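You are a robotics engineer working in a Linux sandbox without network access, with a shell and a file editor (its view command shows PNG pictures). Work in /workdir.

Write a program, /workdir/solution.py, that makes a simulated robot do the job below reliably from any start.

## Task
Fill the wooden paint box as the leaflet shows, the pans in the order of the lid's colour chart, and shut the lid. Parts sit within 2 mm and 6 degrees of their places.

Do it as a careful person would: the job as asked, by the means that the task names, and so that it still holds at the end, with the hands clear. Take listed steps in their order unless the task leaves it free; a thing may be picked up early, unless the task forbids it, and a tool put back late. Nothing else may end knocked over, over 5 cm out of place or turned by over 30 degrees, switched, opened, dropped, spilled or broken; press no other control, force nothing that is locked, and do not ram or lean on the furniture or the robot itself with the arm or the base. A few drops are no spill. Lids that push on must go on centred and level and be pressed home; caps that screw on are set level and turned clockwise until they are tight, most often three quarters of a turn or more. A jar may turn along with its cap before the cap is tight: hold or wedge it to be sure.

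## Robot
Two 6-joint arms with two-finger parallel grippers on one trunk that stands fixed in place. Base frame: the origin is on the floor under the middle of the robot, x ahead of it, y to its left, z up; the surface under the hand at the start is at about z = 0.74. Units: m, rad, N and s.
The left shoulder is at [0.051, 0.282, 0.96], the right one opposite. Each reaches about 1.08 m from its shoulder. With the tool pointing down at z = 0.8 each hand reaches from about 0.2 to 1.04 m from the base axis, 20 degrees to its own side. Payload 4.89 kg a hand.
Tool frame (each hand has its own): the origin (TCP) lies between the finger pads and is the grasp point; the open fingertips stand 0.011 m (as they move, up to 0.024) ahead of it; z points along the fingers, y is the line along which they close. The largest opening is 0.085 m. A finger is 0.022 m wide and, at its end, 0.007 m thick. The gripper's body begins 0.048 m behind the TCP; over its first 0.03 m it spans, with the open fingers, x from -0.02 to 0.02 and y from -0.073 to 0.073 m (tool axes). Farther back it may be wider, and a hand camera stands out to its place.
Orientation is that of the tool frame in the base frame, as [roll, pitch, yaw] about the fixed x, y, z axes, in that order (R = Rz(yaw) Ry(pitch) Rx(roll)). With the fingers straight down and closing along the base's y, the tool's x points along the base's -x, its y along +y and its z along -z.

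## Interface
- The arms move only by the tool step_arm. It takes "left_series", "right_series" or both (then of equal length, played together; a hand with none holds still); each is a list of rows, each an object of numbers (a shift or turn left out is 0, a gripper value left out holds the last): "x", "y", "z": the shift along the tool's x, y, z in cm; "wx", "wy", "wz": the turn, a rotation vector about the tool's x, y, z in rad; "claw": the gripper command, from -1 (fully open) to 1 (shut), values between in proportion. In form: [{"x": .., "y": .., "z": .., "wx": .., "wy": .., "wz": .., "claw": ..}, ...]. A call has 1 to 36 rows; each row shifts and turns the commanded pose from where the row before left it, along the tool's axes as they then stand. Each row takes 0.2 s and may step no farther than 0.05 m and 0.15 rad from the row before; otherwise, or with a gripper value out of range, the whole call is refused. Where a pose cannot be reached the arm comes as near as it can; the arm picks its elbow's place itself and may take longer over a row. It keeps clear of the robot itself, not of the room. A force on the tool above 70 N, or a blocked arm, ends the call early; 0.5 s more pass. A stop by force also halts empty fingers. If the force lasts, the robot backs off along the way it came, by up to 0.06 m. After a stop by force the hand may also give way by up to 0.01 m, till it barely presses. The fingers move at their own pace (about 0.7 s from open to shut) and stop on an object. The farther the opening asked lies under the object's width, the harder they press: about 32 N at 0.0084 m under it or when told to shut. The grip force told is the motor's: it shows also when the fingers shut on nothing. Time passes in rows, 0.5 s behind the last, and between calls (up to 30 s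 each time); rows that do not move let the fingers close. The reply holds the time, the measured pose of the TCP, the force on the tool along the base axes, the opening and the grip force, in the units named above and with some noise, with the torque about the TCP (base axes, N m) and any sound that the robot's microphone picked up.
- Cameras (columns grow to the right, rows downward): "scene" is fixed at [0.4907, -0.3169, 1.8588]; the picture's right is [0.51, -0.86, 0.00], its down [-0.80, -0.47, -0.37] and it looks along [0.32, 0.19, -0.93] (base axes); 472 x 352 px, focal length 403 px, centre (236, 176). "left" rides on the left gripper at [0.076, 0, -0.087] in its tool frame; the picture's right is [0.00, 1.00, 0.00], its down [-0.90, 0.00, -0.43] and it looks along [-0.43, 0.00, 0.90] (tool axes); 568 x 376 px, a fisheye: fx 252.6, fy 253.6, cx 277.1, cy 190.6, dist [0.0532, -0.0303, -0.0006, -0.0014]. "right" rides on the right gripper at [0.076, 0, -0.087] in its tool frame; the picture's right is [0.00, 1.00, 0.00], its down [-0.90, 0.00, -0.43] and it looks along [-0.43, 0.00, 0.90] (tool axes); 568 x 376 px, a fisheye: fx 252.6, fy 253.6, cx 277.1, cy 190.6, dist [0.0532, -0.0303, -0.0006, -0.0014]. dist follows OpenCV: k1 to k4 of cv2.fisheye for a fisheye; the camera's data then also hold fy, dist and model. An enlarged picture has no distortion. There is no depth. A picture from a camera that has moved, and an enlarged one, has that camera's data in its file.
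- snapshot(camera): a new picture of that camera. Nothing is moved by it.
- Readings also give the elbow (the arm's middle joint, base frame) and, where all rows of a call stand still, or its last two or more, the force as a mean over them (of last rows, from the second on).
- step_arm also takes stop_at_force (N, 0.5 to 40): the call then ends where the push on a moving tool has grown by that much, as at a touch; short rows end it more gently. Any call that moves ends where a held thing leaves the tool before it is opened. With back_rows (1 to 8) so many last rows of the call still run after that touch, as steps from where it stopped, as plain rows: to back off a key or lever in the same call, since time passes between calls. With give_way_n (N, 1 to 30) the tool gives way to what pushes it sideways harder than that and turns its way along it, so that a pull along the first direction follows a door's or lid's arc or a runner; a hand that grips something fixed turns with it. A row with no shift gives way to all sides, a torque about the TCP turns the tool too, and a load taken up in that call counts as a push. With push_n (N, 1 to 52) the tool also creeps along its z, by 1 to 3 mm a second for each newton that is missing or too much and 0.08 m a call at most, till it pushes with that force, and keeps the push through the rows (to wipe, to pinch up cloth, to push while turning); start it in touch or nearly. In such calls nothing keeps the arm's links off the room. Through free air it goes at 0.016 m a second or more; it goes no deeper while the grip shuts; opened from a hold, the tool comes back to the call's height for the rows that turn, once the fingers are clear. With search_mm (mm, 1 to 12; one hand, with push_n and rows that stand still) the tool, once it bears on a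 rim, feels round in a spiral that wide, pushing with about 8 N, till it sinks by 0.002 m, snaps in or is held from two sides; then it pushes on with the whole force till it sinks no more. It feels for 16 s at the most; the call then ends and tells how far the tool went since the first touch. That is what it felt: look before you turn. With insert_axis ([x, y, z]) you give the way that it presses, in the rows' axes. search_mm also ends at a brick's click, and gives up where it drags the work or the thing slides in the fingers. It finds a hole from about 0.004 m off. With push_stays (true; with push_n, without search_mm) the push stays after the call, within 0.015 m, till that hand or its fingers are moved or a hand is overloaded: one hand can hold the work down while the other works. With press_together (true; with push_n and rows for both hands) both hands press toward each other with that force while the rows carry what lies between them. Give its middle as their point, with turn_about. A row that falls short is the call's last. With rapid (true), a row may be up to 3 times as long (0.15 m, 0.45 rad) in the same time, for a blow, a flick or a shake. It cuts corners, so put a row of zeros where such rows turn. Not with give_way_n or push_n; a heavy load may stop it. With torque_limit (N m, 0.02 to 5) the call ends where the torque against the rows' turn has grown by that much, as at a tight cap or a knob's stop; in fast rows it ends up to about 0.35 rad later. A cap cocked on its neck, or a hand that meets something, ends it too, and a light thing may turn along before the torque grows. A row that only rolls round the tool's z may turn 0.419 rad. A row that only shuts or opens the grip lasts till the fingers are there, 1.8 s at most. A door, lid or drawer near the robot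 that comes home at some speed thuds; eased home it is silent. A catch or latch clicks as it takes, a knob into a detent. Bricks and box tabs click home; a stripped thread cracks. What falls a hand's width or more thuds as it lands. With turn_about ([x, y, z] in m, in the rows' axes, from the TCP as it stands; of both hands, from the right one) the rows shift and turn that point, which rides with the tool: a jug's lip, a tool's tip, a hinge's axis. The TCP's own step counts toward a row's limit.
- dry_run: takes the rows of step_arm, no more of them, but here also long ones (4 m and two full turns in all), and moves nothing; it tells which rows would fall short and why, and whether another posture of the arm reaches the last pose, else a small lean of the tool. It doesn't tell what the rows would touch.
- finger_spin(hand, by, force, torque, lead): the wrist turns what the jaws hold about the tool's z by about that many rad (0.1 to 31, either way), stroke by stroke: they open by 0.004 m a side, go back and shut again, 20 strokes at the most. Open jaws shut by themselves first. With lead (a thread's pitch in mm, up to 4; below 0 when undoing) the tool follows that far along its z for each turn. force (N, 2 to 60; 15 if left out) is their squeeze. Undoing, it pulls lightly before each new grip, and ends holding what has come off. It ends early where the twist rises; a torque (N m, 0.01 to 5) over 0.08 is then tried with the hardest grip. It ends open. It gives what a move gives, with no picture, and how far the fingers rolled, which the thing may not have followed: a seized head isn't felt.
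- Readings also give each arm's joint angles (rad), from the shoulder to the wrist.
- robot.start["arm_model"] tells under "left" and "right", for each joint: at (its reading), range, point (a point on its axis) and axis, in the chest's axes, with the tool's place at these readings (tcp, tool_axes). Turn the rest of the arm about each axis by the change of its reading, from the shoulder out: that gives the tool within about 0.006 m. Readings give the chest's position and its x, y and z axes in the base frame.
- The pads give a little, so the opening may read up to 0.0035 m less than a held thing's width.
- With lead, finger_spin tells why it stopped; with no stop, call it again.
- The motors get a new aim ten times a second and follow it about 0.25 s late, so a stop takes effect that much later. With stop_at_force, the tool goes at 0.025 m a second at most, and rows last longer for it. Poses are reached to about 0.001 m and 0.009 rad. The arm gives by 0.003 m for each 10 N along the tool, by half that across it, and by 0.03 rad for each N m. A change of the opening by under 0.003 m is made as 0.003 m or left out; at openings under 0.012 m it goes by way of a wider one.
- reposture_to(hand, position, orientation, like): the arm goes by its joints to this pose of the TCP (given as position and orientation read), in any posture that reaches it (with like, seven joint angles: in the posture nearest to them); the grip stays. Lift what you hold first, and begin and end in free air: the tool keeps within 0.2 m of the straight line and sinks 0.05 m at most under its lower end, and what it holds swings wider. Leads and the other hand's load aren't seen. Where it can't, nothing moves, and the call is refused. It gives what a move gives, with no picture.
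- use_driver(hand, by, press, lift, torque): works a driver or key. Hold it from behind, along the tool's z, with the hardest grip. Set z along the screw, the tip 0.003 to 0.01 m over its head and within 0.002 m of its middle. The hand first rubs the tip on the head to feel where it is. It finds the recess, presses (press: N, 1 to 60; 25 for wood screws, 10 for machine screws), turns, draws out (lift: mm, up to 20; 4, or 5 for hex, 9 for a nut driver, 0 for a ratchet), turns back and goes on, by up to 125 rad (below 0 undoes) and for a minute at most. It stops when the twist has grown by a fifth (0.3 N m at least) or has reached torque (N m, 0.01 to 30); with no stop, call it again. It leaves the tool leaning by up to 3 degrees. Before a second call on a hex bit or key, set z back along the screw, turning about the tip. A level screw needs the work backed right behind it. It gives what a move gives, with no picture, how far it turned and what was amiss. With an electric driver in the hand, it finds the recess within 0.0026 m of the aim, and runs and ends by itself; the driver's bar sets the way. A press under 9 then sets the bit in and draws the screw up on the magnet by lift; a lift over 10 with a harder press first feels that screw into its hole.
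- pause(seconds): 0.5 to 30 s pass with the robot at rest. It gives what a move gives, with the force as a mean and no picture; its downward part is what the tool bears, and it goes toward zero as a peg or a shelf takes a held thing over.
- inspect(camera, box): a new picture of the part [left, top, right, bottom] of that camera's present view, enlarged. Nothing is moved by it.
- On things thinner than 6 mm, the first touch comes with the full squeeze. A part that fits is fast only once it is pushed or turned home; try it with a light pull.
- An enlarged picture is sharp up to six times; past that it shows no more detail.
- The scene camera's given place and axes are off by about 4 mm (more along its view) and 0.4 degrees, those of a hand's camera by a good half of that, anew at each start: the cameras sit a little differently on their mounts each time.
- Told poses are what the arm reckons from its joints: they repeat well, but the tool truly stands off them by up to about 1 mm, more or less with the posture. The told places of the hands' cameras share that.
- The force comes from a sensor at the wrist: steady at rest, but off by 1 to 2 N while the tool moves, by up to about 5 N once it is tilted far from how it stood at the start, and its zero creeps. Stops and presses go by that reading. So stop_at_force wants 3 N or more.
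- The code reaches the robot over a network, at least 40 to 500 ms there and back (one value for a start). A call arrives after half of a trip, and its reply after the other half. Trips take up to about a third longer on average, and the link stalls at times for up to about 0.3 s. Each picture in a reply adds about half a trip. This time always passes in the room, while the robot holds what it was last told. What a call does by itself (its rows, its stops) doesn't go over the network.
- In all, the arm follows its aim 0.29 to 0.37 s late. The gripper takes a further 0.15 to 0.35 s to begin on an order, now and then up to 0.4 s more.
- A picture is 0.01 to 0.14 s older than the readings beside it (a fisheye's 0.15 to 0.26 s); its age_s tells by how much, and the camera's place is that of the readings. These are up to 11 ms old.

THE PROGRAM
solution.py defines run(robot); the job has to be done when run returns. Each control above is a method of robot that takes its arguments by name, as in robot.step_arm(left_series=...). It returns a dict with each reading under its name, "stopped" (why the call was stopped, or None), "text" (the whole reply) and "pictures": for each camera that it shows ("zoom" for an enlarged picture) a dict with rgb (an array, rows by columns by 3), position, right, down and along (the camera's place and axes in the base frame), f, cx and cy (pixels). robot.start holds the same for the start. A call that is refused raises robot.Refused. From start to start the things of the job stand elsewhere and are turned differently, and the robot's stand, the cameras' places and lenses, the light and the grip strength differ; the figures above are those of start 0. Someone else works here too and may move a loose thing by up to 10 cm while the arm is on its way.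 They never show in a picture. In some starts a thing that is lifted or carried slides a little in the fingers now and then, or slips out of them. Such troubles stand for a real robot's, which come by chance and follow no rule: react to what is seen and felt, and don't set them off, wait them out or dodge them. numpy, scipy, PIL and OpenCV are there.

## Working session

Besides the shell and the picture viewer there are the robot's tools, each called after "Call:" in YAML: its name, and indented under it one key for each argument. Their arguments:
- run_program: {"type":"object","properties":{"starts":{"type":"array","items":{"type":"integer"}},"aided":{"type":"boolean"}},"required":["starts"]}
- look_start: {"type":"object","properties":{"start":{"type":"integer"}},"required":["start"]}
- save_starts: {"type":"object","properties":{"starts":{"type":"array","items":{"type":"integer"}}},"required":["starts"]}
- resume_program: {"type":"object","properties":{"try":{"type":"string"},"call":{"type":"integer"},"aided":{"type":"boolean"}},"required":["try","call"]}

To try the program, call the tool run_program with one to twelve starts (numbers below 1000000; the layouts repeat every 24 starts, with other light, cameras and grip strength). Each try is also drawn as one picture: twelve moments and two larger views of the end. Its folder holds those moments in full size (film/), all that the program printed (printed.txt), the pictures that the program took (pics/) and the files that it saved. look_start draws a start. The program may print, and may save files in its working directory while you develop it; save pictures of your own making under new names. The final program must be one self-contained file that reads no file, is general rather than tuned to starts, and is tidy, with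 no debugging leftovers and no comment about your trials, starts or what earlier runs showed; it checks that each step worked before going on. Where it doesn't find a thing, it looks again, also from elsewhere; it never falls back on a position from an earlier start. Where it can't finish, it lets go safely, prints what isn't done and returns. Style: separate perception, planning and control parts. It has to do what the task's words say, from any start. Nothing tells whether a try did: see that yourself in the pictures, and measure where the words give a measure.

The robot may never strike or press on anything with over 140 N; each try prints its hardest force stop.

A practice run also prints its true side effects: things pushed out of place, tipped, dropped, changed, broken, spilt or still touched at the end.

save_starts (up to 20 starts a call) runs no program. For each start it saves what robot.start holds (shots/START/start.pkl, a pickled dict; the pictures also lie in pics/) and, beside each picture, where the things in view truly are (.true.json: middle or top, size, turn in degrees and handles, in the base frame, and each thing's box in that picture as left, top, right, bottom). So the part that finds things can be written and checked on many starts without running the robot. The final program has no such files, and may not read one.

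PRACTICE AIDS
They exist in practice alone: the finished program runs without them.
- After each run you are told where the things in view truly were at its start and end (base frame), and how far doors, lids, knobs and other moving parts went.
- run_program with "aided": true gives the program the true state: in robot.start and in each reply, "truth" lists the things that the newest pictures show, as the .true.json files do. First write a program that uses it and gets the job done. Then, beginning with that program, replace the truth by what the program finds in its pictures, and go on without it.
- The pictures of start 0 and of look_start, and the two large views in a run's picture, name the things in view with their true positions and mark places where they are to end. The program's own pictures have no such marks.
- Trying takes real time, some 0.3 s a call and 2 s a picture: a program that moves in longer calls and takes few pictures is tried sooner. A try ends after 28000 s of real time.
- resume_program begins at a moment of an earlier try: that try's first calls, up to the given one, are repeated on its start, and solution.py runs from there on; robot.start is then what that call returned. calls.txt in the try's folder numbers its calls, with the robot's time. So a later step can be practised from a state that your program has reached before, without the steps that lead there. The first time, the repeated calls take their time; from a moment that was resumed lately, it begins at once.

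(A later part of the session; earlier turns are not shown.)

```bash
cd /workdir && cat src/d_planning.py
```

```text
# ----------------------------------------------------------------------------
# Planning
# ----------------------------------------------------------------------------

# --- The arms ---

UPPER_ARM, FOREARM, WRIST_ASIDE, WRIST_AHEAD, WRIST_TO_TCP = 0.425, 0.392, 0.134, 0.1, 0.242
LEAST_BEND, MOST_BEND, MOST_ROLL = 0.2, 2.65, 2.95

# bend: the elbow's angle; roll: the last joint's; links: the middles of balls that cover forearm and wrist.
Posture = namedtuple("Posture", "reached bend roll links")
LINK_RADIUS = 0.047


def shoulder(side):
    return np.array([0.06, 0.42 * SIDES[side], 0.96])


def parked(side):
    return shift(0.4, 0.42 * SIDES[side], 1.0) @ DOWN


def outward(side, point):
    """The level direction from an arm's base to a point."""
    return unit((point - shoulder(side)) * [1, 1, 0])


def posture(side, tools):
    """How an arm stands, elbow up and wrist outward, at each of the tool's poses."""
    pointing = tools[:, :3, 2]
    wrist = place(tools) - WRIST_TO_TCP * pointing
    x, y, _ = (wrist - shoulder(side)).T
    bearing = np.arctan2(y, x) + SIDES[side] * np.arcsin(np.minimum(WRIST_ASIDE / np.hypot(x, y), 1))
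    leftward = np.column_stack([-np.sin(bearing), np.cos(bearing), 0 * bearing])
    ahead = unit(np.cross(pointing, leftward))
    aside = SIDES[side] * leftward
    corner = wrist - WRIST_AHEAD * ahead
    end = corner + WRIST_ASIDE * aside
    span = length(end - shoulder(side))
    bend = np.arccos(np.clip((span ** 2 - UPPER_ARM ** 2 - FOREARM ** 2) / (2 * UPPER_ARM * FOREARM), -1, 1))
    rise = np.arctan2(FOREARM * np.sin(bend), UPPER_ARM + FOREARM * np.cos(bend))[:, None]
    straight = unit(end - shoulder(side))
    elbow = shoulder(side) + UPPER_ARM * (np.cos(rise) * straight + np.sin(rise) * np.cross(straight, leftward))
    roll = np.arctan2((tools[:, :3, 1] * ahead).sum(axis=1), -(tools[:, :3, 0] * ahead).sum(axis=1))
    rods = [(elbow, end, 12), (end + 0.025 * aside, corner, 6), (corner - 0.025 * ahead, wrist, 5),
            (wrist - 0.02 * pointing, wrist + 0.07 * pointing, 4)]
    links = np.concatenate([np.linspace(a, b, count, axis=1) for a, b, count in rods], axis=1)
    return Posture((bend > LEAST_BEND) & (bend < MOST_BEND) & (np.abs(roll) < MOST_ROLL), bend, roll, links)


def stance(side, tool):
    """A tool's pose as place, spin about the vertical and lean; these interpolate within the joints' limits."""
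    pointing = tool[:3, 2]
    lean = unit(np.cross(-Z, pointing)) * np.arccos(np.clip(-pointing[2], -1, 1))
    x, y, _ = outward(side, place(tool))
    straight = np.arctan2(y, x) + 0.2 * SIDES[side]
    spin = straight + wrap(heading(turn(-lean) @ tool @ DOWN) - straight)
    if abs(spin - straight) > 2 and (spin - straight) * posture(side, tool[None]).roll[0] > 0:
        spin -= np.sign(spin - straight) * 2 * np.pi
    return np.r_[place(tool), spin, lean[:2]]


def tools_at(stances):
    leans = Rotation.from_rotvec(np.column_stack([stances[:, 4:], np.zeros(len(stances))]))
    tools = np.tile(np.eye(4), (len(stances), 1, 1))
    tools[:, :3, :3] = (leans * Rotation.from_rotvec(stances[:, 3:4] * Z)).as_matrix() @ DOWN[:3, :3]
    tools[:, :3, 3] = stances[:, :3]
    return tools


def between(start, end, step, turn_step):
    """The tool's poses after the first stance up to the second, no farther apart than the steps."""
    way = end - start
    count = int(max(length(way[:3]) / step, (abs(way[3]) + length(way[4:])) / turn_step)) + 1
    return tools_at(np.linspace(start, end, count + 1)[1:])


def surface_points(block, spacing):
    """Points along the edges of a block."""
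    steps = [np.linspace(-1, 1, int(2 * half / spacing) + 2) for half in block.half]
    grid = np.array(list(itertools.product(*steps)))
    return apply(block.pose, grid[(np.abs(grid) == 1).sum(axis=1) >= 2] * block.half)


@functools.lru_cache(maxsize=None)
def hand_points(millimetres):
    return np.vstack([surface_points(block, 9 * MM if place(block.pose)[2] > -0.015 else 25 * MM)
                      for block in hand_blocks(millimetres * MM)])


# --- Free space ---

class Space:
    """The room that one arm has while the other one is parked."""

    FAR = 0.04
    LOW_GAP, TALL_GAP = 1.5 * MM, 4 * MM
    LOW_TRANSIT, TALL_TRANSIT = 12 * MM, 22 * MM

    def __init__(self, world, side, without=None, lid=True):
        self.side, self.box, self.front = side, world.box, world.front
        other = -SIDES[side]
        self.low = world.part_blocks(without) + [
            BOX.moved(shift(z=-MM) @ world.box), Block.spanning((0, 2), (-2, 2), (0, TABLE - MM))]
        self.tall = world.tall_blocks()[0 if lid else 1:] + [
            Block.spanning((world.back - 0.01, 3), (-2, 2), (0, 2)),
            Block.spanning((0, 2), (-2, world.right + 0.01), (0, 2)),
            Block.spanning((-0.2, 0.47), (0.33 * other, 0.62 * other), (0.96, 1.4))]

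    def gaps(self, tools, width, load=None):
        """The arm's posture, and the least distance from low and from tall things, at each pose."""
        arm = posture(self.side, tools)
        points = hand_points(round(width / MM))
        if load is not None:
            points = np.vstack([points, surface_points(load, 12 * MM)])
        cloud = points @ tools[:, :3, :3].transpose(0, 2, 1) + place(tools)[:, None]

        def nearest(blocks):
            gap = np.full(len(tools), self.FAR)
            for block in blocks:
                extent = np.abs(block.pose[:3, :3]) @ block.half + self.FAR
                close = np.nonzero(block.distance(place(tools)) < 0.19)[0]
                rows, columns = np.nonzero((np.abs(cloud[close] - place(block.pose)) < extent).all(axis=-1))
                np.minimum.at(gap, close[rows], block.distance(cloud[close[rows], columns]))
            return gap

        links = [block.distance(arm.links) for block in self.tall] + [arm.links[..., 2] - BOX_TOP]
        return arm, nearest(self.low), np.minimum(nearest(self.tall), np.min(links, axis=(0, 2)) - LINK_RADIUS)

    def cost(self, tools, width, load=None):
        """How awkward these poses are for the arm; infinite if it can't take them all."""
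        tools = np.array(tools)
        if not posture(self.side, tools).reached.all():
            return np.inf
        arm, low, tall = self.gaps(tools, width, load)
        if low.min() < self.LOW_GAP or tall.min() < self.TALL_GAP:
            return np.inf
        return 25 * max(0.6 - arm.bend.min(), 0) ** 2 + 80 * max(0.02 - tall.min(), 0) + 0.1 * np.abs(arm.roll).max()

    def just_allows(self, tools, width):
        """Tells whether the arm can take these poses, if with less room to spare than a plan leaves."""
        arm, low, tall = self.gaps(np.array(tools), width)
        return arm.bend.min() > LEAST_BEND / 2 and low.min() > -0.5 * MM and tall.min() > MM

    def waypoints(self, start, goal):
        """Stances that a route may pass: round the box, and near and above both of its ends."""
        ends = np.array([start, goal])
        places = [apply(self.box, [x, y, 0]) for x in (-0.24, 0, 0.24) for y in (-0.14, -0.02, 0.13, 0.31)]
        places += [end[:3] - back * outward(self.side, end[:3]) for end in ends for back in (0, 0.12, 0.25)]
        places = np.maximum(places, [self.front + 0.04, -np.inf, 0])
        found = [start, goal]
        for end, tool in zip(ends, tools_at(ends)):
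            found += [end + np.r_[move, 0, 0, 0] for move in (0.03 * Z, -0.05 * tool[:3, 2], -0.12 * tool[:3, 2])]
            found += [end + np.r_[s * 0.07 * self.box[:3, i], 0, 0, 0] for i in (0, 1) for s in (-1, 1)]
        for point, height in itertools.product(places, (0.83, 1.0)):
            share = length(point[:2] - start[:2]) / (length(point[:2] - ends[:, :2]).sum() + 1e-9)
            away = np.cross(outward(self.side, point), Z)[:2]
            for spin in {round(start[3] + part * (goal[3] - start[3]), 1) for part in (share, round(share))}:
                options = np.array([np.r_[point[:2], height, spin, lean * away] for lean in (0, 0.25, 0.5)])
                found += list(options[posture(self.side, tools_at(options)).bend > 0.55][:1])
        return np.array(found)

    def route(self, start, goal, width, load=None):
        """The poses of a clear way from start to goal, with a load low over the table; None if there is none."""
        nodes = self.waypoints(stance(self.side, start), stance(self.side, goal))
        _, low_ends, tall_ends = self.gaps(np.array([start, goal]), width, load)

        def roomy(tools):
            arm, low, tall = self.gaps(tools, width, load)
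            ease = 0.15 * length(place(tools)[:, None] - np.array([place(start), place(goal)])) - 2 * MM
            return ((arm.bend > 0.8 * LEAST_BEND) & (arm.bend < MOST_BEND) & (np.abs(arm.roll) < MOST_ROLL + 0.05)
                    & (low >= np.minimum((low_ends + ease).min(axis=1), self.LOW_TRANSIT))
                    & (tall >= np.minimum((tall_ends + ease).min(axis=1), self.TALL_TRANSIT)))

        nodes = np.vstack([nodes[:2], nodes[2:][roomy(tools_at(nodes[2:]))]])
        apart = nodes[:, None] - nodes
        costs = length(apart[..., :3]) + 0.03 * length(apart[..., 3:]) + 0.01
        if load is not None:
            fall = np.maximum(nodes[:, 2] - 0.85, 0) + TABLE * (nodes[:, 0] < self.front + 0.03)
            costs *= 1 + 12 * np.maximum(fall[:, None], fall)
        came_from, queue = {}, [(0.0, 0.0, 0, 0)]
        while queue and 1 not in came_from:
            _, spent, node, parent = heapq.heappop(queue)
            if node in came_from or not all(roomy(between(nodes[parent], nodes[node], step, 9 * step)).all()
                                            for step in (0.06, 0.015)):
                continue
            came_from[node] = parent
            for other in set(range(len(nodes))) - set(came_from):
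                total = spent + costs[node, other]
                heapq.heappush(queue, (total + costs[other, 1], total, other, node))
        if 1 not in came_from:
            return None
        poses, node = [], 1
        while node:
            leg = list(between(nodes[came_from[node]], nodes[node], 0.04 if load is None else 0.025, 0.14))
            poses, node = leg + leg[-1:] + poses, came_from[node]
        return poses


# --- Grasps ---

PAD_CORNER, PAD_FLAT = 5 * MM, 6 * MM
STAND_OFF, HOVER, MOST_DROP = 0.045, 0.014, 0.003

# tool: its pose in the part's frame; width: the part's between the pads; opening: the fingers' on the way in;
# righting: whether the part is given a quarter turn before it is put down.
Grasp = namedtuple("Grasp", "tool width opening cost righting", defaults=[False])
# spot: where on the table the part is put down for a new grasp; None if it goes into its well.
Transfer = namedtuple("Transfer", "side grasp seat spot cost")


class Hold(namedtuple("Hold", "part grasp pose eye tool")):
    """A part in the fingers: its pose as it was seen from the eye, and the tool's as they shut on it."""

    def in_hand(self, rise=0.0):
        """The part's pose in the tool's frame, if things show to this arm so much higher than they are."""
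        sight = self.eye - place(self.pose)
        off = inverse(self.tool) @ shift(*sight * rise / sight[2]) @ self.pose @ self.grasp.tool
        return shift(*place(off) * [1, 0, 1]) @ turn(turn_vector(off) * Y) @ inverse(self.grasp.tool)


def make_grasp(kind, spin, tilt, depth, play, cost=0.0):
    """A grasp from above; the tool is spun about the part's z and tilted about the line between the pads."""
    long, wide, high = kind.size
    width = wide if kind is CUP else wide * abs(np.cos(spin)) + long * abs(np.sin(spin))
    pivot = high / 2 - depth + PAD_CORNER + PAD_FLAT * abs(np.sin(tilt))
    tool = shift(z=pivot) @ turn(spin * Z) @ turn(-tilt * Y) @ DOWN @ shift(z=PAD_CORNER - tip_reach(width))
    return Grasp(tool, width, width + 2 * play, cost + (tilt / (18 * DEG)) ** 2)


def holds(kind, depth):
    """How deep the fingers go, with how much play, and at what cost: the usual way and those for tight places."""
    return [(depth, 6 * MM, 0), (depth, 3 * MM, 1.2), (8.5 * MM if kind is BRUSH else 5.5 * MM, 3 * MM, 4)]


@functools.lru_cache(maxsize=None)
def seating_grasps(kind):
    """The grasps with which a part goes into its well, the handiest first."""
    spins = range(0, 360, 15 if kind is CUP else 180)
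    return sorted((make_grasp(kind, spin * DEG, tilt * DEG, *hold) for spin in spins for tilt in range(-35, 36, 5)
                   for hold in holds(kind, kind.grip_depth)), key=lambda grasp: grasp.cost)


@functools.lru_cache(maxsize=None)
def fetching_grasps(kind):
    """The grasps with which a part can be fetched out of an awkward place, the handiest first."""
    grasps = []
    for spin in range(0, 360, {BRUSH: 180, CUP: 15}.get(kind, 5)):
        skew = 0 if kind is CUP else abs(wrap(spin, 90))
        tilts = (0, 10, 20, 30, 38, 45, 50) if spin % 15 == 0 else (45, 50)
        grasps += [make_grasp(kind, spin * DEG, tilt * DEG, depth, play, cost + 3 * (skew > 0) + skew / 10)
                   for tilt in {*tilts, *np.negative(tilts)} for depth, play, cost in holds(kind, 11 * MM)]
    return sorted(grasps, key=lambda grasp: grasp.cost)


@functools.lru_cache(maxsize=None)
def righting_grasps(kind):
    """The grasps that take a tipped part slantwise over the edge between its top and the side that is to be up."""
    grasps = []
    slants = [(0, -45), (0, -50), (0, -55), (180, 45), (180, 40), (180, 35)]
    for (spin, tilt), (depth, play, cost) in itertools.product(slants, holds(kind, 12 * MM)[:2]):
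        grasp = make_grasp(kind, spin * DEG, tilt * DEG, depth, play)
        aside = kind.size[0] / 2 - 11 * MM + PAD_CORNER + PAD_FLAT * np.cos(tilt * DEG)
        grasps.append(grasp._replace(tool=shift(aside) @ grasp.tool, cost=cost + abs(abs(tilt) - 45) / 20, righting=True))
    return sorted(grasps, key=lambda grasp: grasp.cost)


def as_put_down(kind, grasp):
    """The kind that a part so held is of when it is put down, and the grasp in its frame then."""
    if not grasp.righting:
        return kind, grasp
    return kind.righted, grasp._replace(tool=inverse(righted_frame(kind)) @ grasp.tool, righting=False)


def approach(tool):
    """The poses on the way in to a grasp, from where the hand looks at the part."""
    return [tool @ shift(z=-back) for back in np.linspace(STAND_OFF, 0, 4)]


def lift(tool, kind, pose):
    """The poses on the way out with a part; out of a well it goes straight up."""
    up = shift(z=kind.well_depth + 0.012 if place(pose)[2] > BOX_TOP - 0.005 else 0.004) @ tool
    return [up @ shift(z=-back) for back in np.linspace(0, 0.04, 3)]


def descent(tool, height):
    """The poses on the way down to where a part of this height may be let go."""
    return [shift(z=up) @ tool for up in np.linspace(height + HOVER, MOST_DROP, 3)]


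def pick_cost(space, kind, pose, grasp):
    tool = pose @ grasp.tool
    cost = space.cost(approach(tool), grasp.opening)
    if cost < np.inf:
        cost = max(cost, space.cost(lift(tool, kind, pose), grasp.width))
    return cost


def release_opening(width):
    return width + 7 * MM


def put_cost(space, kind, target, grasp):
    return space.cost(descent(target @ grasp.tool, kind.size[2]), release_opening(grasp.width))


def seats(part):
    """The poses in the box's frame that all put a part rightly into its well."""
    step = part.kind.period or 15 * DEG
    return [part.seat @ turn(angle * Z) for angle in np.arange(0, 2 * np.pi - 1e-6, step)]


class Seating:
    """Tells for one part which seat suits a grasp best."""

    def __init__(self, world, part):
        self.kind, self.box, self.seats, self.costs = part.kind, world.box, seats(part), {}
        self.spaces = {side: Space(world, side, part) for side in SIDES}

    def cost(self, side, grasp, seat):
        key = side, (np.round(seat @ grasp.tool, 4) + 0.0).tobytes()
        if key not in self.costs:
            self.costs[key] = put_cost(self.spaces[side], self.kind, self.box @ seat, grasp)
        return self.costs[key]

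    def transfer(self, side, grasp):
        seat = min(self.seats, key=lambda seat: self.cost(side, grasp, seat))
        return Transfer(side, grasp, seat, None, grasp.cost + self.cost(side, grasp, seat))


def mere_pick(side, grasp):
    return Transfer(side, grasp, None, None, grasp.cost)


def best_pick(world, part, pose, grasps, complete=mere_pick, most=np.inf):
    """The cheapest transfer that begins with one of the grasps at this pose; None if none costs less than most.

    complete makes a transfer of an arm and a grasp.
    """
    spaces, best = {side: Space(world, side, part) for side in SIDES}, None
    for grasp, side in itertools.product(grasps, SIDES):
        if grasp.cost >= most:
            break
        across = (pose @ grasp.tool)[:3, 0]
        cost = 2 * sum(arm == side and tool[:3, 0] @ across > 0.95 for arm, tool in part.misses)
        cost += pick_cost(spaces[side], part.kind, pose, grasp)
        if cost + grasp.cost < most:
            transfer = complete(side, grasp)
            if cost + transfer.cost < most:
                best, most = transfer._replace(cost=cost + transfer.cost), cost + transfer.cost
    return best


def plan_seating(world, part):
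    """How one arm can take a part from where it lies straight into its well; None if neither can."""
    return best_pick(world, part, part.pose, seating_grasps(part.kind), Seating(world, part).transfer)


def free_spots(world, part, near):
    """Places on the table with room all round for a part while the lid is open, the handiest first."""
    room = max(part.kind.size[:2]) / 2 + (0.05 if part.kind.righted else 0.035)
    spots = np.array([(x, y, TABLE + part.kind.size[2] / 2) for x in np.arange(world.front + 0.03 + room, 0.9, 0.03)
                      for y in np.arange(max(world.right + 0.28, -0.45), 0.42, 0.03)])
    opened = replace(world, lid=LID_OPEN)
    for block in world.part_blocks(part) + [BOX.moved(world.box)]:
        spots = spots[block.distance(spots) > room]
    for block in opened.tall_blocks():
        spots = spots[np.minimum(block.distance(spots), block.distance(spots + 0.15 * Z)) > room + 0.04]
    return spots[np.argsort(length(spots - near) + 0.7 * length(spots - place(world.box)) + spots[:, 0])]


def plan_spot(world, part, side, grasp, pose):
    """Where on the table an arm can put a part that is now at this pose, to be seated or righted from there."""
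    opened, space, fresh = replace(world, lid=LID_OPEN), Space(world, side, part), replace(part, misses=[])
    opened.parts = [other for other in world.parts if other.name != part.name]
    if part.kind.righted:
        grasps, complete = righting_grasps(part.kind), mere_pick
    else:
        grasps, complete = seating_grasps(part.kind), Seating(opened, fresh).transfer
    most = 2 + min(complete(arm, each).cost for arm in SIDES for each in grasps)
    for spot in free_spots(world, part, place(pose))[:150]:
        choices = []
        for angle in np.arange(-6, 6) * 30 * DEG:
            target = shift(*spot) @ turn((heading(pose) + angle) * Z)
            spin = stance(side, target @ grasp.tool)[3] - stance(side, pose @ grasp.tool)[3]
            choices.append((put_cost(space, part.kind, target, grasp) + 0.1 * abs(spin), target))
        for cost, target in sorted(choices, key=lambda choice: choice[0])[:1 if part.kind is CUP else None]:
            if cost < 2 and best_pick(opened, fresh, target, grasps, complete, most):
                return target
    return None


def plan_fetch(world, part, grasps):
    """How one arm can take a part, with one of the grasps, to a handier place on the table; None if neither can."""
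    fetch = best_pick(world, part, part.pose, grasps)
    if fetch is None:
        return None
    kind, grasp = as_put_down(part.kind, fetch.grasp)
    pose = part.pose @ fetch.grasp.tool @ inverse(grasp.tool)
    spot = plan_spot(world, replace(part, kind=kind), fetch.side, grasp, pose)
    return None if spot is None else fetch._replace(spot=spot)


def plan_transfer(world, part):
    """The next move for a part, or None; only one that lies level goes into its well, with the lid wide open."""
    if part.kind.righted:
        onward = plan_fetch(world, part, righting_grasps(part.kind))
    else:
        onward = world.lid > LID_OPEN - 10 * DEG and is_level(part.pose) and plan_seating(world, part)
    return onward or plan_fetch(world, part, fetching_grasps(part.kind))


def lid_for(world, part):
    """The angle at which the lid has to stand so that a part can be taken handily; None if none helps."""
    best, most = None, np.inf
    for angle, trouble in ((LID_OPEN, 0), (LID_UPRIGHT, 8), (LID_FORWARD, 14)):
        transfer = plan_transfer(replace(world, lid=angle), part) if trouble < most else None
        if transfer and transfer.cost + trouble < most:
            best, most = angle, transfer.cost + trouble
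    return best


def roomier_moves(world, part):
    """Short level moves that take a part away from the things around it and past them, the best first."""
    def crowding(move):
        return sum(1 / (abs(block.distance(place(part.pose) + move)) + 5 * MM) ** 2 for block in others)

    others = world.part_blocks(part) + world.tall_blocks() + [BOX.moved(world.box)]
    body = surface_points(part_block(part.kind, part.pose).grown(-2 * MM), 8 * MM)[:, None]
    moves = [apply(turn((heading(part.pose) + way * DEG) * Z), 0.03 * X) for way in range(0, 360, 90)]
    return [move for move in sorted(moves, key=crowding)
            if all(block.distance(body + np.linspace(0.2 * move, move, 5)).min() > 0 for block in others)]


def plan_drag(world, part):
    """An arm, the pose at which its shut fingertips touch a hemmed-in part's top, and the move that frees it."""
    top = apply(part.pose, part.kind.size[2] / 2 * Z)
    for move, lean, ahead in itertools.product(roomier_moves(world, part), leans(15, 30, 45), (-4, -2, 0, 2)):
        spot = shift(*top + ahead * MM * unit(move)) @ turn(heading(part.pose) * Z) @ turn(lean)
        for quarters, side in itertools.product(range(4), SIDES):
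            tool = spot @ turn(quarters * np.pi / 2 * Z) @ DOWN @ shift(z=-tip_reach(0))
            if Space(world, side, part).cost([*approach(tool), shift(*move) @ tool], 0) < 4:
                return side, tool, move
    return None


# --- The lid ---

LID_BITE, LID_PLAY = 10 * MM, 10 * MM

Swing = namedtuple("Swing", "side tools widths")


def cage(box, angle, along, lean, tilt, flipped):
    """The tool's pose and opening that take the lid's free edge loosely between the fingers.

    lean tips the tool about the hinge's direction, tilt about the line between its pads.
    """
    slant = angle - np.pi / 2 + lean
    edge = apply(lid_pose(np.eye(4), angle), [(along, -LID.half[1], z) for z in (0, 2 * LID.half[2])])
    axes = turn(lean * X)
    across, up = axes[:3, 1], axes[:3, 2]
    level = (edge @ up).min() - LID_BITE - 0.7 * LID_PLAY * abs(np.tan(slant))
    cuts = np.r_[edge @ across, edge @ across - (edge @ up - level) * np.tan(slant)]
    width = np.ptp(cuts) + LID_PLAY
    pivot = along * X + (cuts.min() + cuts.max()) / 2 * across + (level + PAD_CORNER + PAD_FLAT * abs(np.sin(tilt))) * up
    hold = turn(-tilt * Y) @ turn(flipped * np.pi * Z) @ DOWN @ shift(z=PAD_CORNER - tip_reach(min(width, WIDE_OPEN)))
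    return box @ shift(*pivot) @ axes @ hold, width


def swing_for(world, side, angles, *hold):
    """A swing of the lid through these angles with one hold on it, and its cost."""
    tools, widths = zip(*(cage(world.box, angle, *hold) for angle in angles))
    swing = Swing(side, [tools[0] @ shift(z=-STAND_OFF), *tools, tools[-1] @ shift(z=-STAND_OFF)],
                  [widths[0], *widths, widths[-1]])
    if max(widths) > WIDE_OPEN or not posture(side, np.array(swing.tools)).reached.all():
        return swing, np.inf
    space, cost = Space(world, side, lid=False), 0.0
    for tool, width, angle in zip(swing.tools, swing.widths, [angles[0], *angles, angles[-1]]):
        lid, points = LID.moved(lid_pose(world.box, angle)), hand_points(round(width / MM))
        body = apply(tool, points[points[:, 2] < -0.03])
        if lid.distance(body).min() < 8 * MM or lid.distance(posture(side, tool[None]).links).min() < 0.06:
            return swing, np.inf
        cost = max(cost, space.cost([tool], width))
    return swing, cost


def plan_swings(world, goal):
    """Ways to lead the lid to an angle, the best first. Near shut the fingers have to let it go."""
    found = []
    goal = min(goal + np.sign(goal - world.lid) * LID_PLAY / (4 * LID.half[1]), LID_OPEN)
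    for side, along, lean, tilt, flipped in itertools.product(
            SIDES, (-0.085, -0.045, 0.045, 0.085), np.arange(-20, 31, 10) * DEG, np.arange(-30, 31, 15) * DEG, (0, 1)):
        last = max(goal, 45 * DEG - lean, 20 * DEG)
        hold = along, lean, tilt, flipped
        ends = [cage(world.box, angle, *hold)[0] for angle in (world.lid, last)]
        if last <= max(goal, LID_SINKING) and posture(side, np.array(ends)).reached.all():
            cost = swing_for(world, side, np.linspace(world.lid, last, 5), *hold)[1]
            slant = max(world.lid, last) - np.pi / 2 + lean
            cost += (tilt / (18 * DEG)) ** 2 + (slant / (35 * DEG)) ** 2 + 3 * (last - goal) + 5 * abs(along)
            found.append((cost, side, last, hold))
    for cost, side, last, hold in sorted(found):
        if cost < np.inf:
            angles = np.linspace(world.lid, last, 2 + int(abs(world.lid - last) / (2.5 * DEG)))
            swing, cost = swing_for(world, side, angles, *hold)
            if cost < np.inf:
                yield swing


# --- Places to look from, and to press at ---

def survey_poses(side, leaflet):
    """Poses high above the table from which an arm's camera takes in its half of it."""
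    depths = [(0.58, 0.0), (0.76, 0.1), (0.88, 0.35)]
    outer, inner = {"left": (0.32, 0.06), "right": (-0.42, -0.18)}[side]
    tools = [shift(x, y, 0.99) @ turn(-tilt * Y) @ DOWN
             for y, way in ((outer, depths), (inner, depths[::-1])) for x, tilt in way]
    return [tool for tool in tools if leaflet is None or leaflet_blocks(leaflet)[0].distance(place(tool)) > 0.06]


def table_cells(world):
    """Places all over the table at which the top of a loose part may be."""
    cells = np.array([(x, y, TABLE + 0.016) for x in np.arange(world.front + 0.03, world.back - 0.1, 0.02)
                      for y in np.arange(max(world.right + 0.05, -0.7), 0.6, 0.02)])
    for block in [BOX.moved(world.box), *leaflet_blocks(world.leaflet)]:
        cells = cells[block.distance(cells) > 0.025]
    return cells


def aimed_poses(point, distance):
    """Poses of the tool that point at a spot from this distance, and how far each leans."""
    stances = np.array([np.r_[point, spin * DEG, lean[:2]] for lean in leans(15, 30, 45) for spin in range(0, 360, 45)])
    return tools_at(stances) @ shift(z=-distance), length(stances[:, 4:])


def handiest(world, tools, costs, width, arms):
    """Those of the poses that an arm can take, each with that arm; arms tells where each tool is now."""
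    found = []
    for side, now in arms.items():
        arm, roll = posture(side, tools), posture(side, now[None]).roll
        total = (costs + 25 * np.maximum(0.6 - arm.bend, 0) ** 2 + 0.15 * np.abs(arm.roll - roll)
                 + 1.5 * length(place(tools) - place(now)))
        found += [(total[i], side, i) for i in np.nonzero(arm.reached & (total < np.inf))[0]]
    for _, side, i in sorted(found):
        _, low, tall = Space(world, side).gaps(tools[i:i + 1], width)
        if min(low[0], tall[0]) > 0.02:
            yield side, tools[i]


def plan_looks(world, points, arms, facing=Z):
    """Arms and poses from which a hand's camera sees points on a face turned that way, the best first."""
    middle = points.mean(axis=0)
    tools, slants = (np.concatenate(column) for column in zip(*(aimed_poses(middle, far) for far in (0.12, 0.22))))
    eyes = place(tools @ hand_blocks(WIDE_OPEN)[-1].pose)
    squarely = unit(eyes - middle) @ facing
    costs = (slants / (25 * DEG)) ** 2 + 8 * (1 - squarely) + 5 * length(eyes - middle)
    for block in world.tall_blocks():
        costs[block.hides(eyes[:, None], points).any(axis=1) | (squarely < 0.58)] = np.inf
    return handiest(world, tools, costs, WIDE_OPEN, arms)


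def plan_presses(world, point, arms):
    """Arms and poses from which the shut fingertips go straight down onto a point, the best first."""
    tools, slants = aimed_poses(point + 0.03 * Z, tip_reach(0))
    return handiest(world, tools, (slants / (20 * DEG)) ** 2, 0, arms)


def lowest_point(tool, width):
    return apply(tool, hand_points(round(width / MM)))[:, 2].min()
```

```bash
cd /workdir && cat src/e_control.py src/f_job.py
```

```text
# ----------------------------------------------------------------------------
# Control
# ----------------------------------------------------------------------------

class Setback(Exception):
    """A step didn't work out; it may be tried again."""


class Defeat(Exception):
    """The job can't be finished."""


class Arm:
    """One arm with its gripper and its camera."""

    CLOSE_UP, FINGERS = [170, 80, 390, 300], [140, 110, 420, 340]
    BOTH_ENDS = [180, 0, 380, 200], [180, 160, 380, 360]
    MOST_ROWS, MOST_SHIFT, MOST_TURN = 36, 0.045, 0.145

    def __init__(self, robot, side):
        self.robot, self.side = robot, side
        model, picture = robot.start["arm_model"][side], robot.start["pictures"][side]
        axes = Rotation.from_matrix(np.transpose(model["tool_axes"])).as_matrix()
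        tool = frame(axes, robot.start[f"{side}_position"])
        self.mount = self.told_mount = inverse(tool) @ camera_pose(picture)
        self.balance = white_balance(picture)
        self.read(robot.start)
        self.path = self.tool[None]

    def read(self, reply):
        axes = Rotation.from_euler("xyz", reply[f"{self.side}_orientation"]).as_matrix()
        self.tool = frame(axes, reply[f"{self.side}_position"])
        self.width = reply[f"{self.side}_width"]
        self.force = np.array(reply[f"{self.side}_contact_force"])

    def play(self, rows, **options):
        """Plays rows; tells why they were stopped, or None."""
        for first in range(0, len(rows), self.MOST_ROWS):
            try:
                reply = self.robot.step_arm(**{f"{self.side}_series": rows[first:first + self.MOST_ROWS]}, **options)
            except self.robot.Refused as refusal:
                raise Setback(f"a move was refused: {refusal}") from refusal
            self.read(reply)
            if "left the tool" in (reply["stopped"] or ""):
                raise Setback("a part slipped out of the fingers")
            if reply["stopped"]:
                return reply["stopped"]
        return None

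    @staticmethod
    def claw(width):
        return {} if width is None else {"claw": float(np.clip(1 - 2 * width / WIDE_OPEN, -1, 1))}

    def rows(self, tools, widths, most_shift):
        """The rows that lead through the poses and then let the arm come to rest."""
        rows = []
        for start, end, width in zip([self.tool, *tools], tools, itertools.chain(widths, itertools.repeat(None))):
            way = inverse(start) @ end
            count = int(max(length(place(way)) / most_shift, length(turn_vector(way)) / self.MOST_TURN)) + 1
            rotation = turn_vector(way) / count
            for i in range(count):
                step = np.r_[100 * apply(turn(-i * rotation), place(way) / count), rotation]
                rows.append(dict(zip(("x", "y", "z", "wx", "wy", "wz"), step.tolist()), **self.claw(width)))
        return rows + [{"x": 0.0}] * 2

    def move(self, tools, widths=(), most_shift=MOST_SHIFT):
        """Moves through free air."""
        self.path = np.array([self.tool, *tools])
        stopped = self.play(self.rows(tools, widths, most_shift))
        if stopped:
            raise Setback(f"the {self.side} arm was stopped: {stopped}")

    def feel(self, tools, force, widths=(), most_shift=5 * MM):
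        """Moves slowly until it meets this force; tells whether it did."""
        self.path = np.array([self.tool, *tools])
        return bool(self.play(self.rows(tools, widths, most_shift), stop_at_force=force))

    def wiggle_down(self):
        """Feels round for the hole on whose rim the held part bears, and pushes it in."""
        self.play([{"x": 0.0}] * 3, push_n=10, search_mm=3, insert_axis=(-self.tool[2, :3]).tolist())

    def shortly_before(self):
        """Where the tool was when what stopped it happened: the arm runs on for about two rows."""
        nearest = np.abs(self.path - self.tool).sum(axis=(1, 2)).argmin()
        return place(self.path[max(nearest - 2, 0)])

    def grip(self, width):
        self.play([self.claw(width)])

    def look(self, box=None):
        if box is None:
            picture = self.robot.snapshot(camera=self.side)["pictures"][self.side]
        else:
            picture = self.robot.inspect(camera=self.side, box=box)["pictures"]["zoom"]
        self.tool = frame((camera_pose(picture) @ inverse(self.told_mount))[:3, :3], place(self.tool))
        hand = [block.grown(0.7 * MM).moved(self.tool) for block in hand_blocks(self.width)[:-1]]
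        return View(picture, self.tool @ self.mount, self.balance, self.tool, hand)

    def look_at(self, kind):
        """Enlarged views that take in a part of this kind at the fingertips."""
        return [self.look(box) for box in (self.BOTH_ENDS if kind is BRUSH else [self.CLOSE_UP])]

    def calibrate(self):
        """Finds how the camera sits on its mount, unless that is known by now."""
        if self.mount is self.told_mount:
            mount = calibrated_mount(self.look(self.FINGERS), self.width)
            self.mount = self.mount if mount is None else mount


class Rig:
    """Both arms; one works while the other is parked."""

    def __init__(self, robot):
        self.arms = {side: Arm(robot, side) for side in SIDES}
        self.arm = self.arms["left"]

    def tools(self):
        return {side: arm.tool for side, arm in self.arms.items()}

    def glide(self, side, goal):
        """Moves an arm straight to a pose, high above everything."""
        self.arm = self.arms[side]
        self.arm.move(between(stance(side, self.arm.tool), stance(side, goal), 0.04, 0.14), [WIDE_OPEN])

    def go(self, world, side, goal, width, load=None):
        """Moves an arm to a pose by a clear way; empty fingers open or shut to the width meanwhile."""
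        if side != self.arm.side:
            self.park(world)
            self.arm = self.arms[side]
        route = Space(world, side).route(self.arm.tool, goal, width, load)
        if route is None:
            raise Setback(f"the {side} arm has no clear way")
        self.arm.move(route, [] if load else [width])
        return self.arm

    def go_to_any(self, world, choices, width):
        """Moves an arm to the first of the choices that it has a way to; None if there is none."""
        for side, tool in itertools.islice(choices, 5):
            if Space(world, side).route(self.arms[side].tool, tool, width) is not None:
                return self.go(world, side, tool, width)
        return None

    def park(self, world):
        if length(place(self.arm.tool) - place(parked(self.arm.side))) > 0.02:
            self.go(world, self.arm.side, parked(self.arm.side), self.arm.width)


# ----------------------------------------------------------------------------
# The job
# ----------------------------------------------------------------------------

class Job:
    TRIES = 24
    SQUEEZE = 9 * MM
    WELL_SEATED, STILL_SEATED = 1.7 * MM, 3 * MM

    def __init__(self, robot):
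        self.robot, self.rig = robot, Rig(robot)
        self.world = None
        self.unseen = None
        self.held = None
        self.shut = False

    def do(self):
        self.persist(self.survey)
        for part in self.world.parts:
            self.persist(self.bring_out, part)
        for _ in range(3):
            for part in self.world.parts:
                self.persist(self.put_in, part)
            self.persist(self.check_box)
            if all(part.seated for part in self.world.parts):
                return self.persist(self.shut_lid)
        raise Defeat("the parts don't stay in their wells")

    def persist(self, step, *arguments):
        """Repeats a step until it tells that it is done."""
        for _ in range(self.TRIES):
            try:
                self.let_go()
                if step(*arguments):
                    return
            except Setback as setback:
                print(f"Trying again: {setback}.")
        raise Defeat("a step failed time and again")

    def withdraw(self):
        """Takes the hands clear; what is still held is first lowered onto whatever is below."""
        arm = self.rig.arm
        if self.held:
            arm.feel([shift(z=TABLE - place(arm.tool)[2]) @ arm.tool], 4)
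            self.release(None)
        if self.world:
            self.rig.park(self.world)

    def undone(self):
        if self.world is None or not self.world.parts:
            return ["the box isn't filled", "the lid isn't shut"]
        return ([f"the {part.name} isn't in its place" for part in self.world.parts if not part.seated]
                + ([] if self.shut else ["the lid isn't shut"]))

    # --- Finding things ---

    def sweep(self, leaflet):
        """Views of the whole table from above."""
        views = []
        self.rig.glide("right", parked("right"))
        for side in SIDES:
            for tool in survey_poses(side, leaflet):
                self.rig.glide(side, tool)
                self.rig.arm.calibrate()
                views.append(self.rig.arm.look())
            self.rig.glide(side, parked(side))
        return views

    def survey(self):
        first = [View(picture, camera_pose(picture), white_balance(picture))
                 for picture in self.robot.start["pictures"].values()]
        views = self.sweep(find_leaflet(first))
        leaflet, box = find_leaflet(first + views), find_box(views)
        if leaflet is None or box is None:
            raise Setback("the box or the leaflet doesn't show")
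        world = self.world = World(*table_borders(first + views), leaflet, box)
        paints = read_chart(first + views, box, world.lid) or self.read_chart()
        wells = [(f"{paint} pan", PAN, well) for paint, well in zip(paints, PAN_WELLS)]
        wells += [(kind.name, kind, well) for kind, well in OTHER_WELLS.items()]
        behind_lid = apply(box, [0, 0.16, 0])
        world.parts = [Part(name, kind, shift(*well, kind.size[2] / 2 - kind.well_depth), behind_lid)
                       for name, kind, well in wells]
        self.unseen = table_cells(world)
        self.take_in(views)
        return True

    def read_chart(self):
        lid = lid_pose(self.world.box, self.world.lid)
        view = self.look_at(apply(lid, patch(0.09, 0.06, -2 * MM)), -lid[:3, 2])
        paints = view and read_chart([view], self.world.box, self.world.lid)
        self.rig.park(self.world)
        if not paints:
            raise Setback("the colour chart can't be read")
        return paints

    def look_at(self, points, facing=Z):
        """A view of these points; None if no hand gets to see them."""
        arm = self.rig.go_to_any(self.world, plan_looks(self.world, points, self.rig.tools(), facing), WIDE_OPEN)
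        return arm and arm.look()

    def take_in(self, views):
        """Notes the loose parts that show in the views, and what of the table these cover."""
        sightings = []
        for view in views:
            sightings += find_parts(view, self.world)
            self.unseen = overlooked(view, self.world, self.unseen)
        self.world.note(distinct(sightings))

    def lose(self, part, where):
        part.pose, part.seated, part.last_seen = None, False, where
        self.unseen = table_cells(self.world)

    def look_around(self, part, near):
        """Looks at a place from three sides; tells whether a part shows there, however it lies."""
        spot = np.r_[near[:2], BOX_TOP] + patch(0.01, 0.01)
        ways = heading(self.rig.arm.tool) + np.array([0, 120, 240]) * DEG
        views = [self.look_at(spot, unit(np.array([np.cos(way), np.sin(way), 1.4]))) for way in ways]
        sighting = find_fallen([view for view in views if view], self.world, part, near)
        if sighting:
            part.kind, part.pose = sighting.kind, sighting.pose
            part.seated = part.sits(inverse(self.world.box) @ part.pose, self.WELL_SEATED)
        return sighting is not None

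    def make_out(self, part, view):
        """Tells whether a part shows in a view, or on a closer look at something in it."""
        self.take_in([view])
        return part.pose is not None or any(self.look_around(part, near)
                                            for near in likely_places(view, self.world, part)[:2])

    def find_nearby(self, part):
        """Tells whether a part shows about where it was. One that was missed twice may lean on something."""
        if len(part.misses) < 2:
            view = self.look_at(np.r_[part.last_seen[:2], BOX_TOP] + patch(0.01, 0.01))
            if view and self.make_out(part, view):
                return True
        return self.look_around(part, part.last_seen)

    def find_on_table(self, part):
        """Looks from one place after another, outward from where the part was, and behind the lid."""
        for radius, lid in ((0.15, self.world.lid), (0.15, LID_UPRIGHT), (2, LID_OPEN), (2, LID_UPRIGHT)):
            cells = self.unseen[length(self.unseen - part.last_seen) < radius]
            if len(cells):
                self.swing_lid(lid)
            while len(cells):
                cell = cells[length(cells - part.last_seen).argmin()]
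                cells = cells[length(cells - cell) > 0.025]
                view = self.look_at(cell + patch(0.02, 0.02))
                if view and self.make_out(part, view):
                    return True
                cells = overlooked(view, self.world, cells) if view else cells
        return False

    def find_on_box(self, part):
        self.swing_lid(LID_OPEN)
        return any(self.look_around(part, apply(self.world.box, [x, y, 0]))
                   for x in (-0.09, 0, 0.09) for y in (-0.05, 0.05))

    def search(self, part):
        for _ in range(2):
            if self.find_nearby(part) or self.find_on_table(part) or self.find_on_box(part):
                return
            self.lose(part, part.last_seen)
        raise Defeat(f"the {part.name} is nowhere to be seen")

    def measure_box(self, views, blockers=()):
        """The box's exact pose as these views have it."""
        box = fit_box(views, self.world, blockers)
        if box is None:
            self.search_box()
            raise Setback("the box isn't where it was")
        self.world.box = shift(*place(box)[:2], BOX_TOP) @ turn(heading(box) * Z)
        return box

    def search_box(self):
        """Draws the hand back step by step until the box shows."""
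        arm = self.rig.arm
        contents = [part_block(part.kind, part.seat) for part in self.world.parts if part.seated]
        for _ in range(3):
            arm.move([arm.tool @ shift(z=-0.05)], most_shift=0.015)
            box = find_box([arm.look()], contents)
            if box is not None:
                self.world.box = box
                return

    # --- Moving parts ---

    def bring_out(self, part):
        """Sees to it that a part lies where it can be taken while the lid is wide open."""
        if part.seated or part.pose is not None and lid_for(self.world, part) == LID_OPEN:
            return True
        self.advance(part)
        return False

    def put_in(self, part):
        if not part.seated:
            self.advance(part)
        return part.seated

    def advance(self, part):
        """Takes a part into its well, or to a place from which it can go there."""
        if part.pose is None:
            self.search(part)
            return
        lid = lid_for(self.world, part)
        if lid is None:
            self.drag_out(part)
            return
        self.swing_lid(lid)
        transfer = self.aim(part)
        self.pick(part, transfer)
        if transfer.spot is None:
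            self.seat(part, transfer.seat)
        else:
            self.set_down(transfer.spot)
        part.misses.clear()

    def drag_out(self, part):
        """Draws a part that the fingers can't get round into the open, with their tips on top of it."""
        drag, where = plan_drag(self.world, part), place(part.pose)
        if drag is None:
            self.lose(part, where)
            raise Setback(f"no hand gets at the {part.name}")
        side, tool, move = drag
        arm = self.rig.go(self.world, side, approach(tool)[0], 0)
        self.lose(part, where + move)
        arm.move([tool @ shift(z=-0.01)], most_shift=0.012)
        arm.feel([tool @ shift(z=3 * MM)], 4, most_shift=MM)
        pressed = shift(z=-1.5 * MM) @ arm.tool
        arm.feel([pressed, shift(*move) @ pressed], 15, most_shift=2 * MM)
        arm.move(approach(arm.tool)[:1], most_shift=0.012)

    def aim(self, part):
        """Brings a hand above a part and looks where exactly it lies; tells how to take it."""
        for _ in range(4):
            before, transfer = part.pose, plan_transfer(self.world, part)
            if transfer is None:
                raise Setback(f"no hand gets at the {part.name}")
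            side, grasp = transfer[:2]
            part.misses.append((side, before @ grasp.tool))
            arm = self.rig.go(self.world, side, approach(before @ grasp.tool)[0], grasp.opening)
            part.pose = find_again(arm.look_at(part.kind), self.world, part)
            if part.pose is None:
                self.lose(part, place(before))
                raise Setback(f"the {part.name} isn't where it was")
            change = inverse(before) @ part.pose
            if (length(place(change)) < 8 * MM and abs(heading(change)) < 10 * DEG
                    and Space(self.world, side, part).just_allows(approach(part.pose @ grasp.tool), grasp.opening)):
                return transfer
            part.misses.pop()
        raise Setback(f"the {part.name} doesn't keep its place")

    def pick(self, part, transfer):
        arm, grasp, pose = self.rig.arm, transfer.grasp, part.pose
        tool, eye = pose @ grasp.tool, place(arm.tool @ arm.mount)
        arm.move([approach(tool)[0], tool @ shift(z=-0.02)], most_shift=0.015)
        if arm.feel([tool @ shift(z=-0.017), tool], 5) and length(place(arm.tool) - place(tool)) > 2 * MM:
            arm.move(approach(tool)[:1])
            self.lose(part, place(pose))
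            raise Setback(f"the fingers met something at the {part.name}")
        least_width = grasp.width if transfer.spot is None else min(part.kind.size[:2])
        arm.grip(least_width - self.SQUEEZE)
        if not least_width - 5 * MM < arm.width < grasp.width + 3 * MM:
            arm.grip(grasp.opening)
            arm.move(approach(tool)[:1])
            raise Setback(f"the fingers didn't get the {part.name}")
        way_out = lift(tool, part.kind, pose)
        part.kind, grasp = as_put_down(part.kind, grasp)
        part.pose, self.held = None, Hold(part, grasp, pose, eye, arm.tool)
        arm.move(way_out, most_shift=0.015)

    def carry(self, target):
        """Carries the held part to above its target."""
        part, grasp = self.held[:2]
        hover = descent(target @ grasp.tool, part.kind.size[2])[0]
        load = part_block(part.kind, inverse(grasp.tool))
        return self.rig.go(self.world, self.rig.arm.side, hover, grasp.width, load)

    def release(self, pose):
        part, self.held, arm = self.held.part, None, self.rig.arm
        arm.grip(release_opening(arm.width + MM))
        part.pose = pose
        arm.move([shift(z=part.kind.size[2] + HOVER) @ arm.tool], most_shift=0.012)

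    def set_down(self, spot):
        arm, tool = self.carry(spot), spot @ self.held.grasp.tool
        hover = arm.tool
        arm.feel([shift(z=0.02) @ tool, shift(z=-0.5 * MM) @ tool], 4, most_shift=3 * MM)
        if place(arm.tool)[2] > place(tool)[2] + 0.011:
            arm.move([hover])
            self.take_in([arm.look()])
            raise Setback("something lies where the part was to go")
        self.release(spot)

    def insert(self, seat):
        """Lowers the held part from above its well into it; tells whether it went in."""
        arm, kind = self.rig.arm, self.held.part.kind
        views, hover = arm.look_at(kind), arm.tool
        box = self.measure_box(views, [part_block(kind, hover @ self.held.in_hand()).grown(2 * MM)])
        held = fit_held(views, kind, self.held.in_hand(place(box)[2] - BOX_TOP))
        if held is None:
            raise Setback(f"the {self.held.part.name} doesn't show between the fingers")
        home, mouth = (box @ shift(z=up) @ seat @ inverse(held) for up in (0, kind.well_depth))
        home = shift(z=max(place(box)[2] + 0.5 * MM - lowest_point(home, arm.width), -0.5 * MM)) @ home
        arm.move([shift(z=0.012) @ mouth, shift(z=4 * MM) @ mouth], most_shift=8 * MM)
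        arm.feel([shift(z=3 * MM) @ mouth, home], 8, most_shift=2 * MM)
        if kind is not BRUSH and place(arm.tool)[2] > place(home)[2] + 1.6 * MM:
            arm.wiggle_down()
        if place(arm.tool)[2] < place(home)[2] + 2.5 * MM:
            return True
        arm.move([shift(z=0.01) @ arm.tool, shift(z=3 * MM) @ hover], most_shift=0.012)
        return False

    def seat(self, part, seat):
        arm = self.carry(self.world.box @ seat)
        if not any(self.insert(seat) for _ in range(2)):
            raise Setback(f"the {part.name} doesn't go into its well")
        self.release(self.world.box @ seat)
        views = arm.look_at(part.kind)
        pose = fit_seated(views, self.world, self.measure_box(views), part)
        part.seated = part.sits(pose, self.WELL_SEATED)
        if pose is None:
            self.lose(part, place(part.pose))
        if not part.seated:
            raise Setback(f"the {part.name} doesn't sit well")

    def let_go(self):
        """Puts down on the table what the hand still holds."""
        if self.held is None:
            return
        (part, grasp), arm = self.held[:2], self.rig.arm
        arm.grip(0)
        if arm.width < 5 * MM:
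            self.held = None
            return self.lose(part, arm.shortly_before())
        spot = plan_spot(self.world, part, arm.side, grasp, arm.tool @ inverse(grasp.tool))
        if spot is None:
            raise Setback(f"there is no room to put the {part.name} down")
        self.set_down(spot)

    # --- The box and its lid ---

    def check_box(self):
        """Looks whether every part still sits in its well."""
        view = self.look_at(apply(self.world.box, patch(0.11, 0.07, 0.01)))
        if view is None:
            raise Setback("no hand gets a look into the box")
        box = self.measure_box([view])
        for part in self.world.parts:
            if not part.sits(fit_seated([view], self.world, box, part), self.STILL_SEATED):
                self.lose(part, place(box @ part.seat))
        return True

    def lead_lid(self, goal):
        """Leads the lid by its free edge, held loosely between the fingers."""
        swing = next(plan_swings(self.world, goal), None)
        if swing is None:
            raise Setback("no hand gets at the lid")
        arm = self.rig.go(self.world, swing.side, swing.tools[0], swing.widths[0])
        arm.move([swing.tools[0], swing.tools[1] @ shift(z=-0.03)], most_shift=0.015)
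        blocked = arm.feel(swing.tools[1:-1], 10, swing.widths[1:-1], 8 * MM)
        arm.move([arm.tool @ shift(z=-STAND_OFF)], most_shift=8 * MM)
        self.robot.pause(seconds=2)
        angle = lid_angle(arm.look(), self.world.box)
        self.world.lid = goal if angle is None else angle
        if blocked:
            raise Setback("the lid doesn't give way")

    def swing_lid(self, goal):
        if abs(self.world.lid - goal) > 5 * DEG:
            self.lead_lid(goal)
        if abs(self.world.lid - goal) > 5 * DEG:
            raise Setback("the lid doesn't stand as it should")

    def shut_lid(self):
        self.swing_lid(0)
        top = apply(self.world.box, [0, -0.06, 2 * LID.half[2]])
        arm = self.rig.go_to_any(self.world, plan_presses(self.world, top, self.rig.tools()), 0)
        if arm is None:
            raise Setback("no hand gets at the lid")
        above = arm.tool
        gap = lowest_point(above, 0) - top[2]
        arm.feel([shift(z=-gap - 4 * MM) @ above], 6, most_shift=2 * MM)
        self.shut = lowest_point(arm.tool, 0) < top[2] + 2.5 * MM
        arm.move([above])
        return self.shut


def run(robot):
    job = Job(robot)
    for step in (job.do, job.withdraw):
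        try:
            step()
        except (Setback, Defeat) as trouble:
            print(f"Giving up: {trouble}.")
    print("Not done: " + "; ".join(job.undone()) + "." if job.undone() else "The box is filled and shut.")
```

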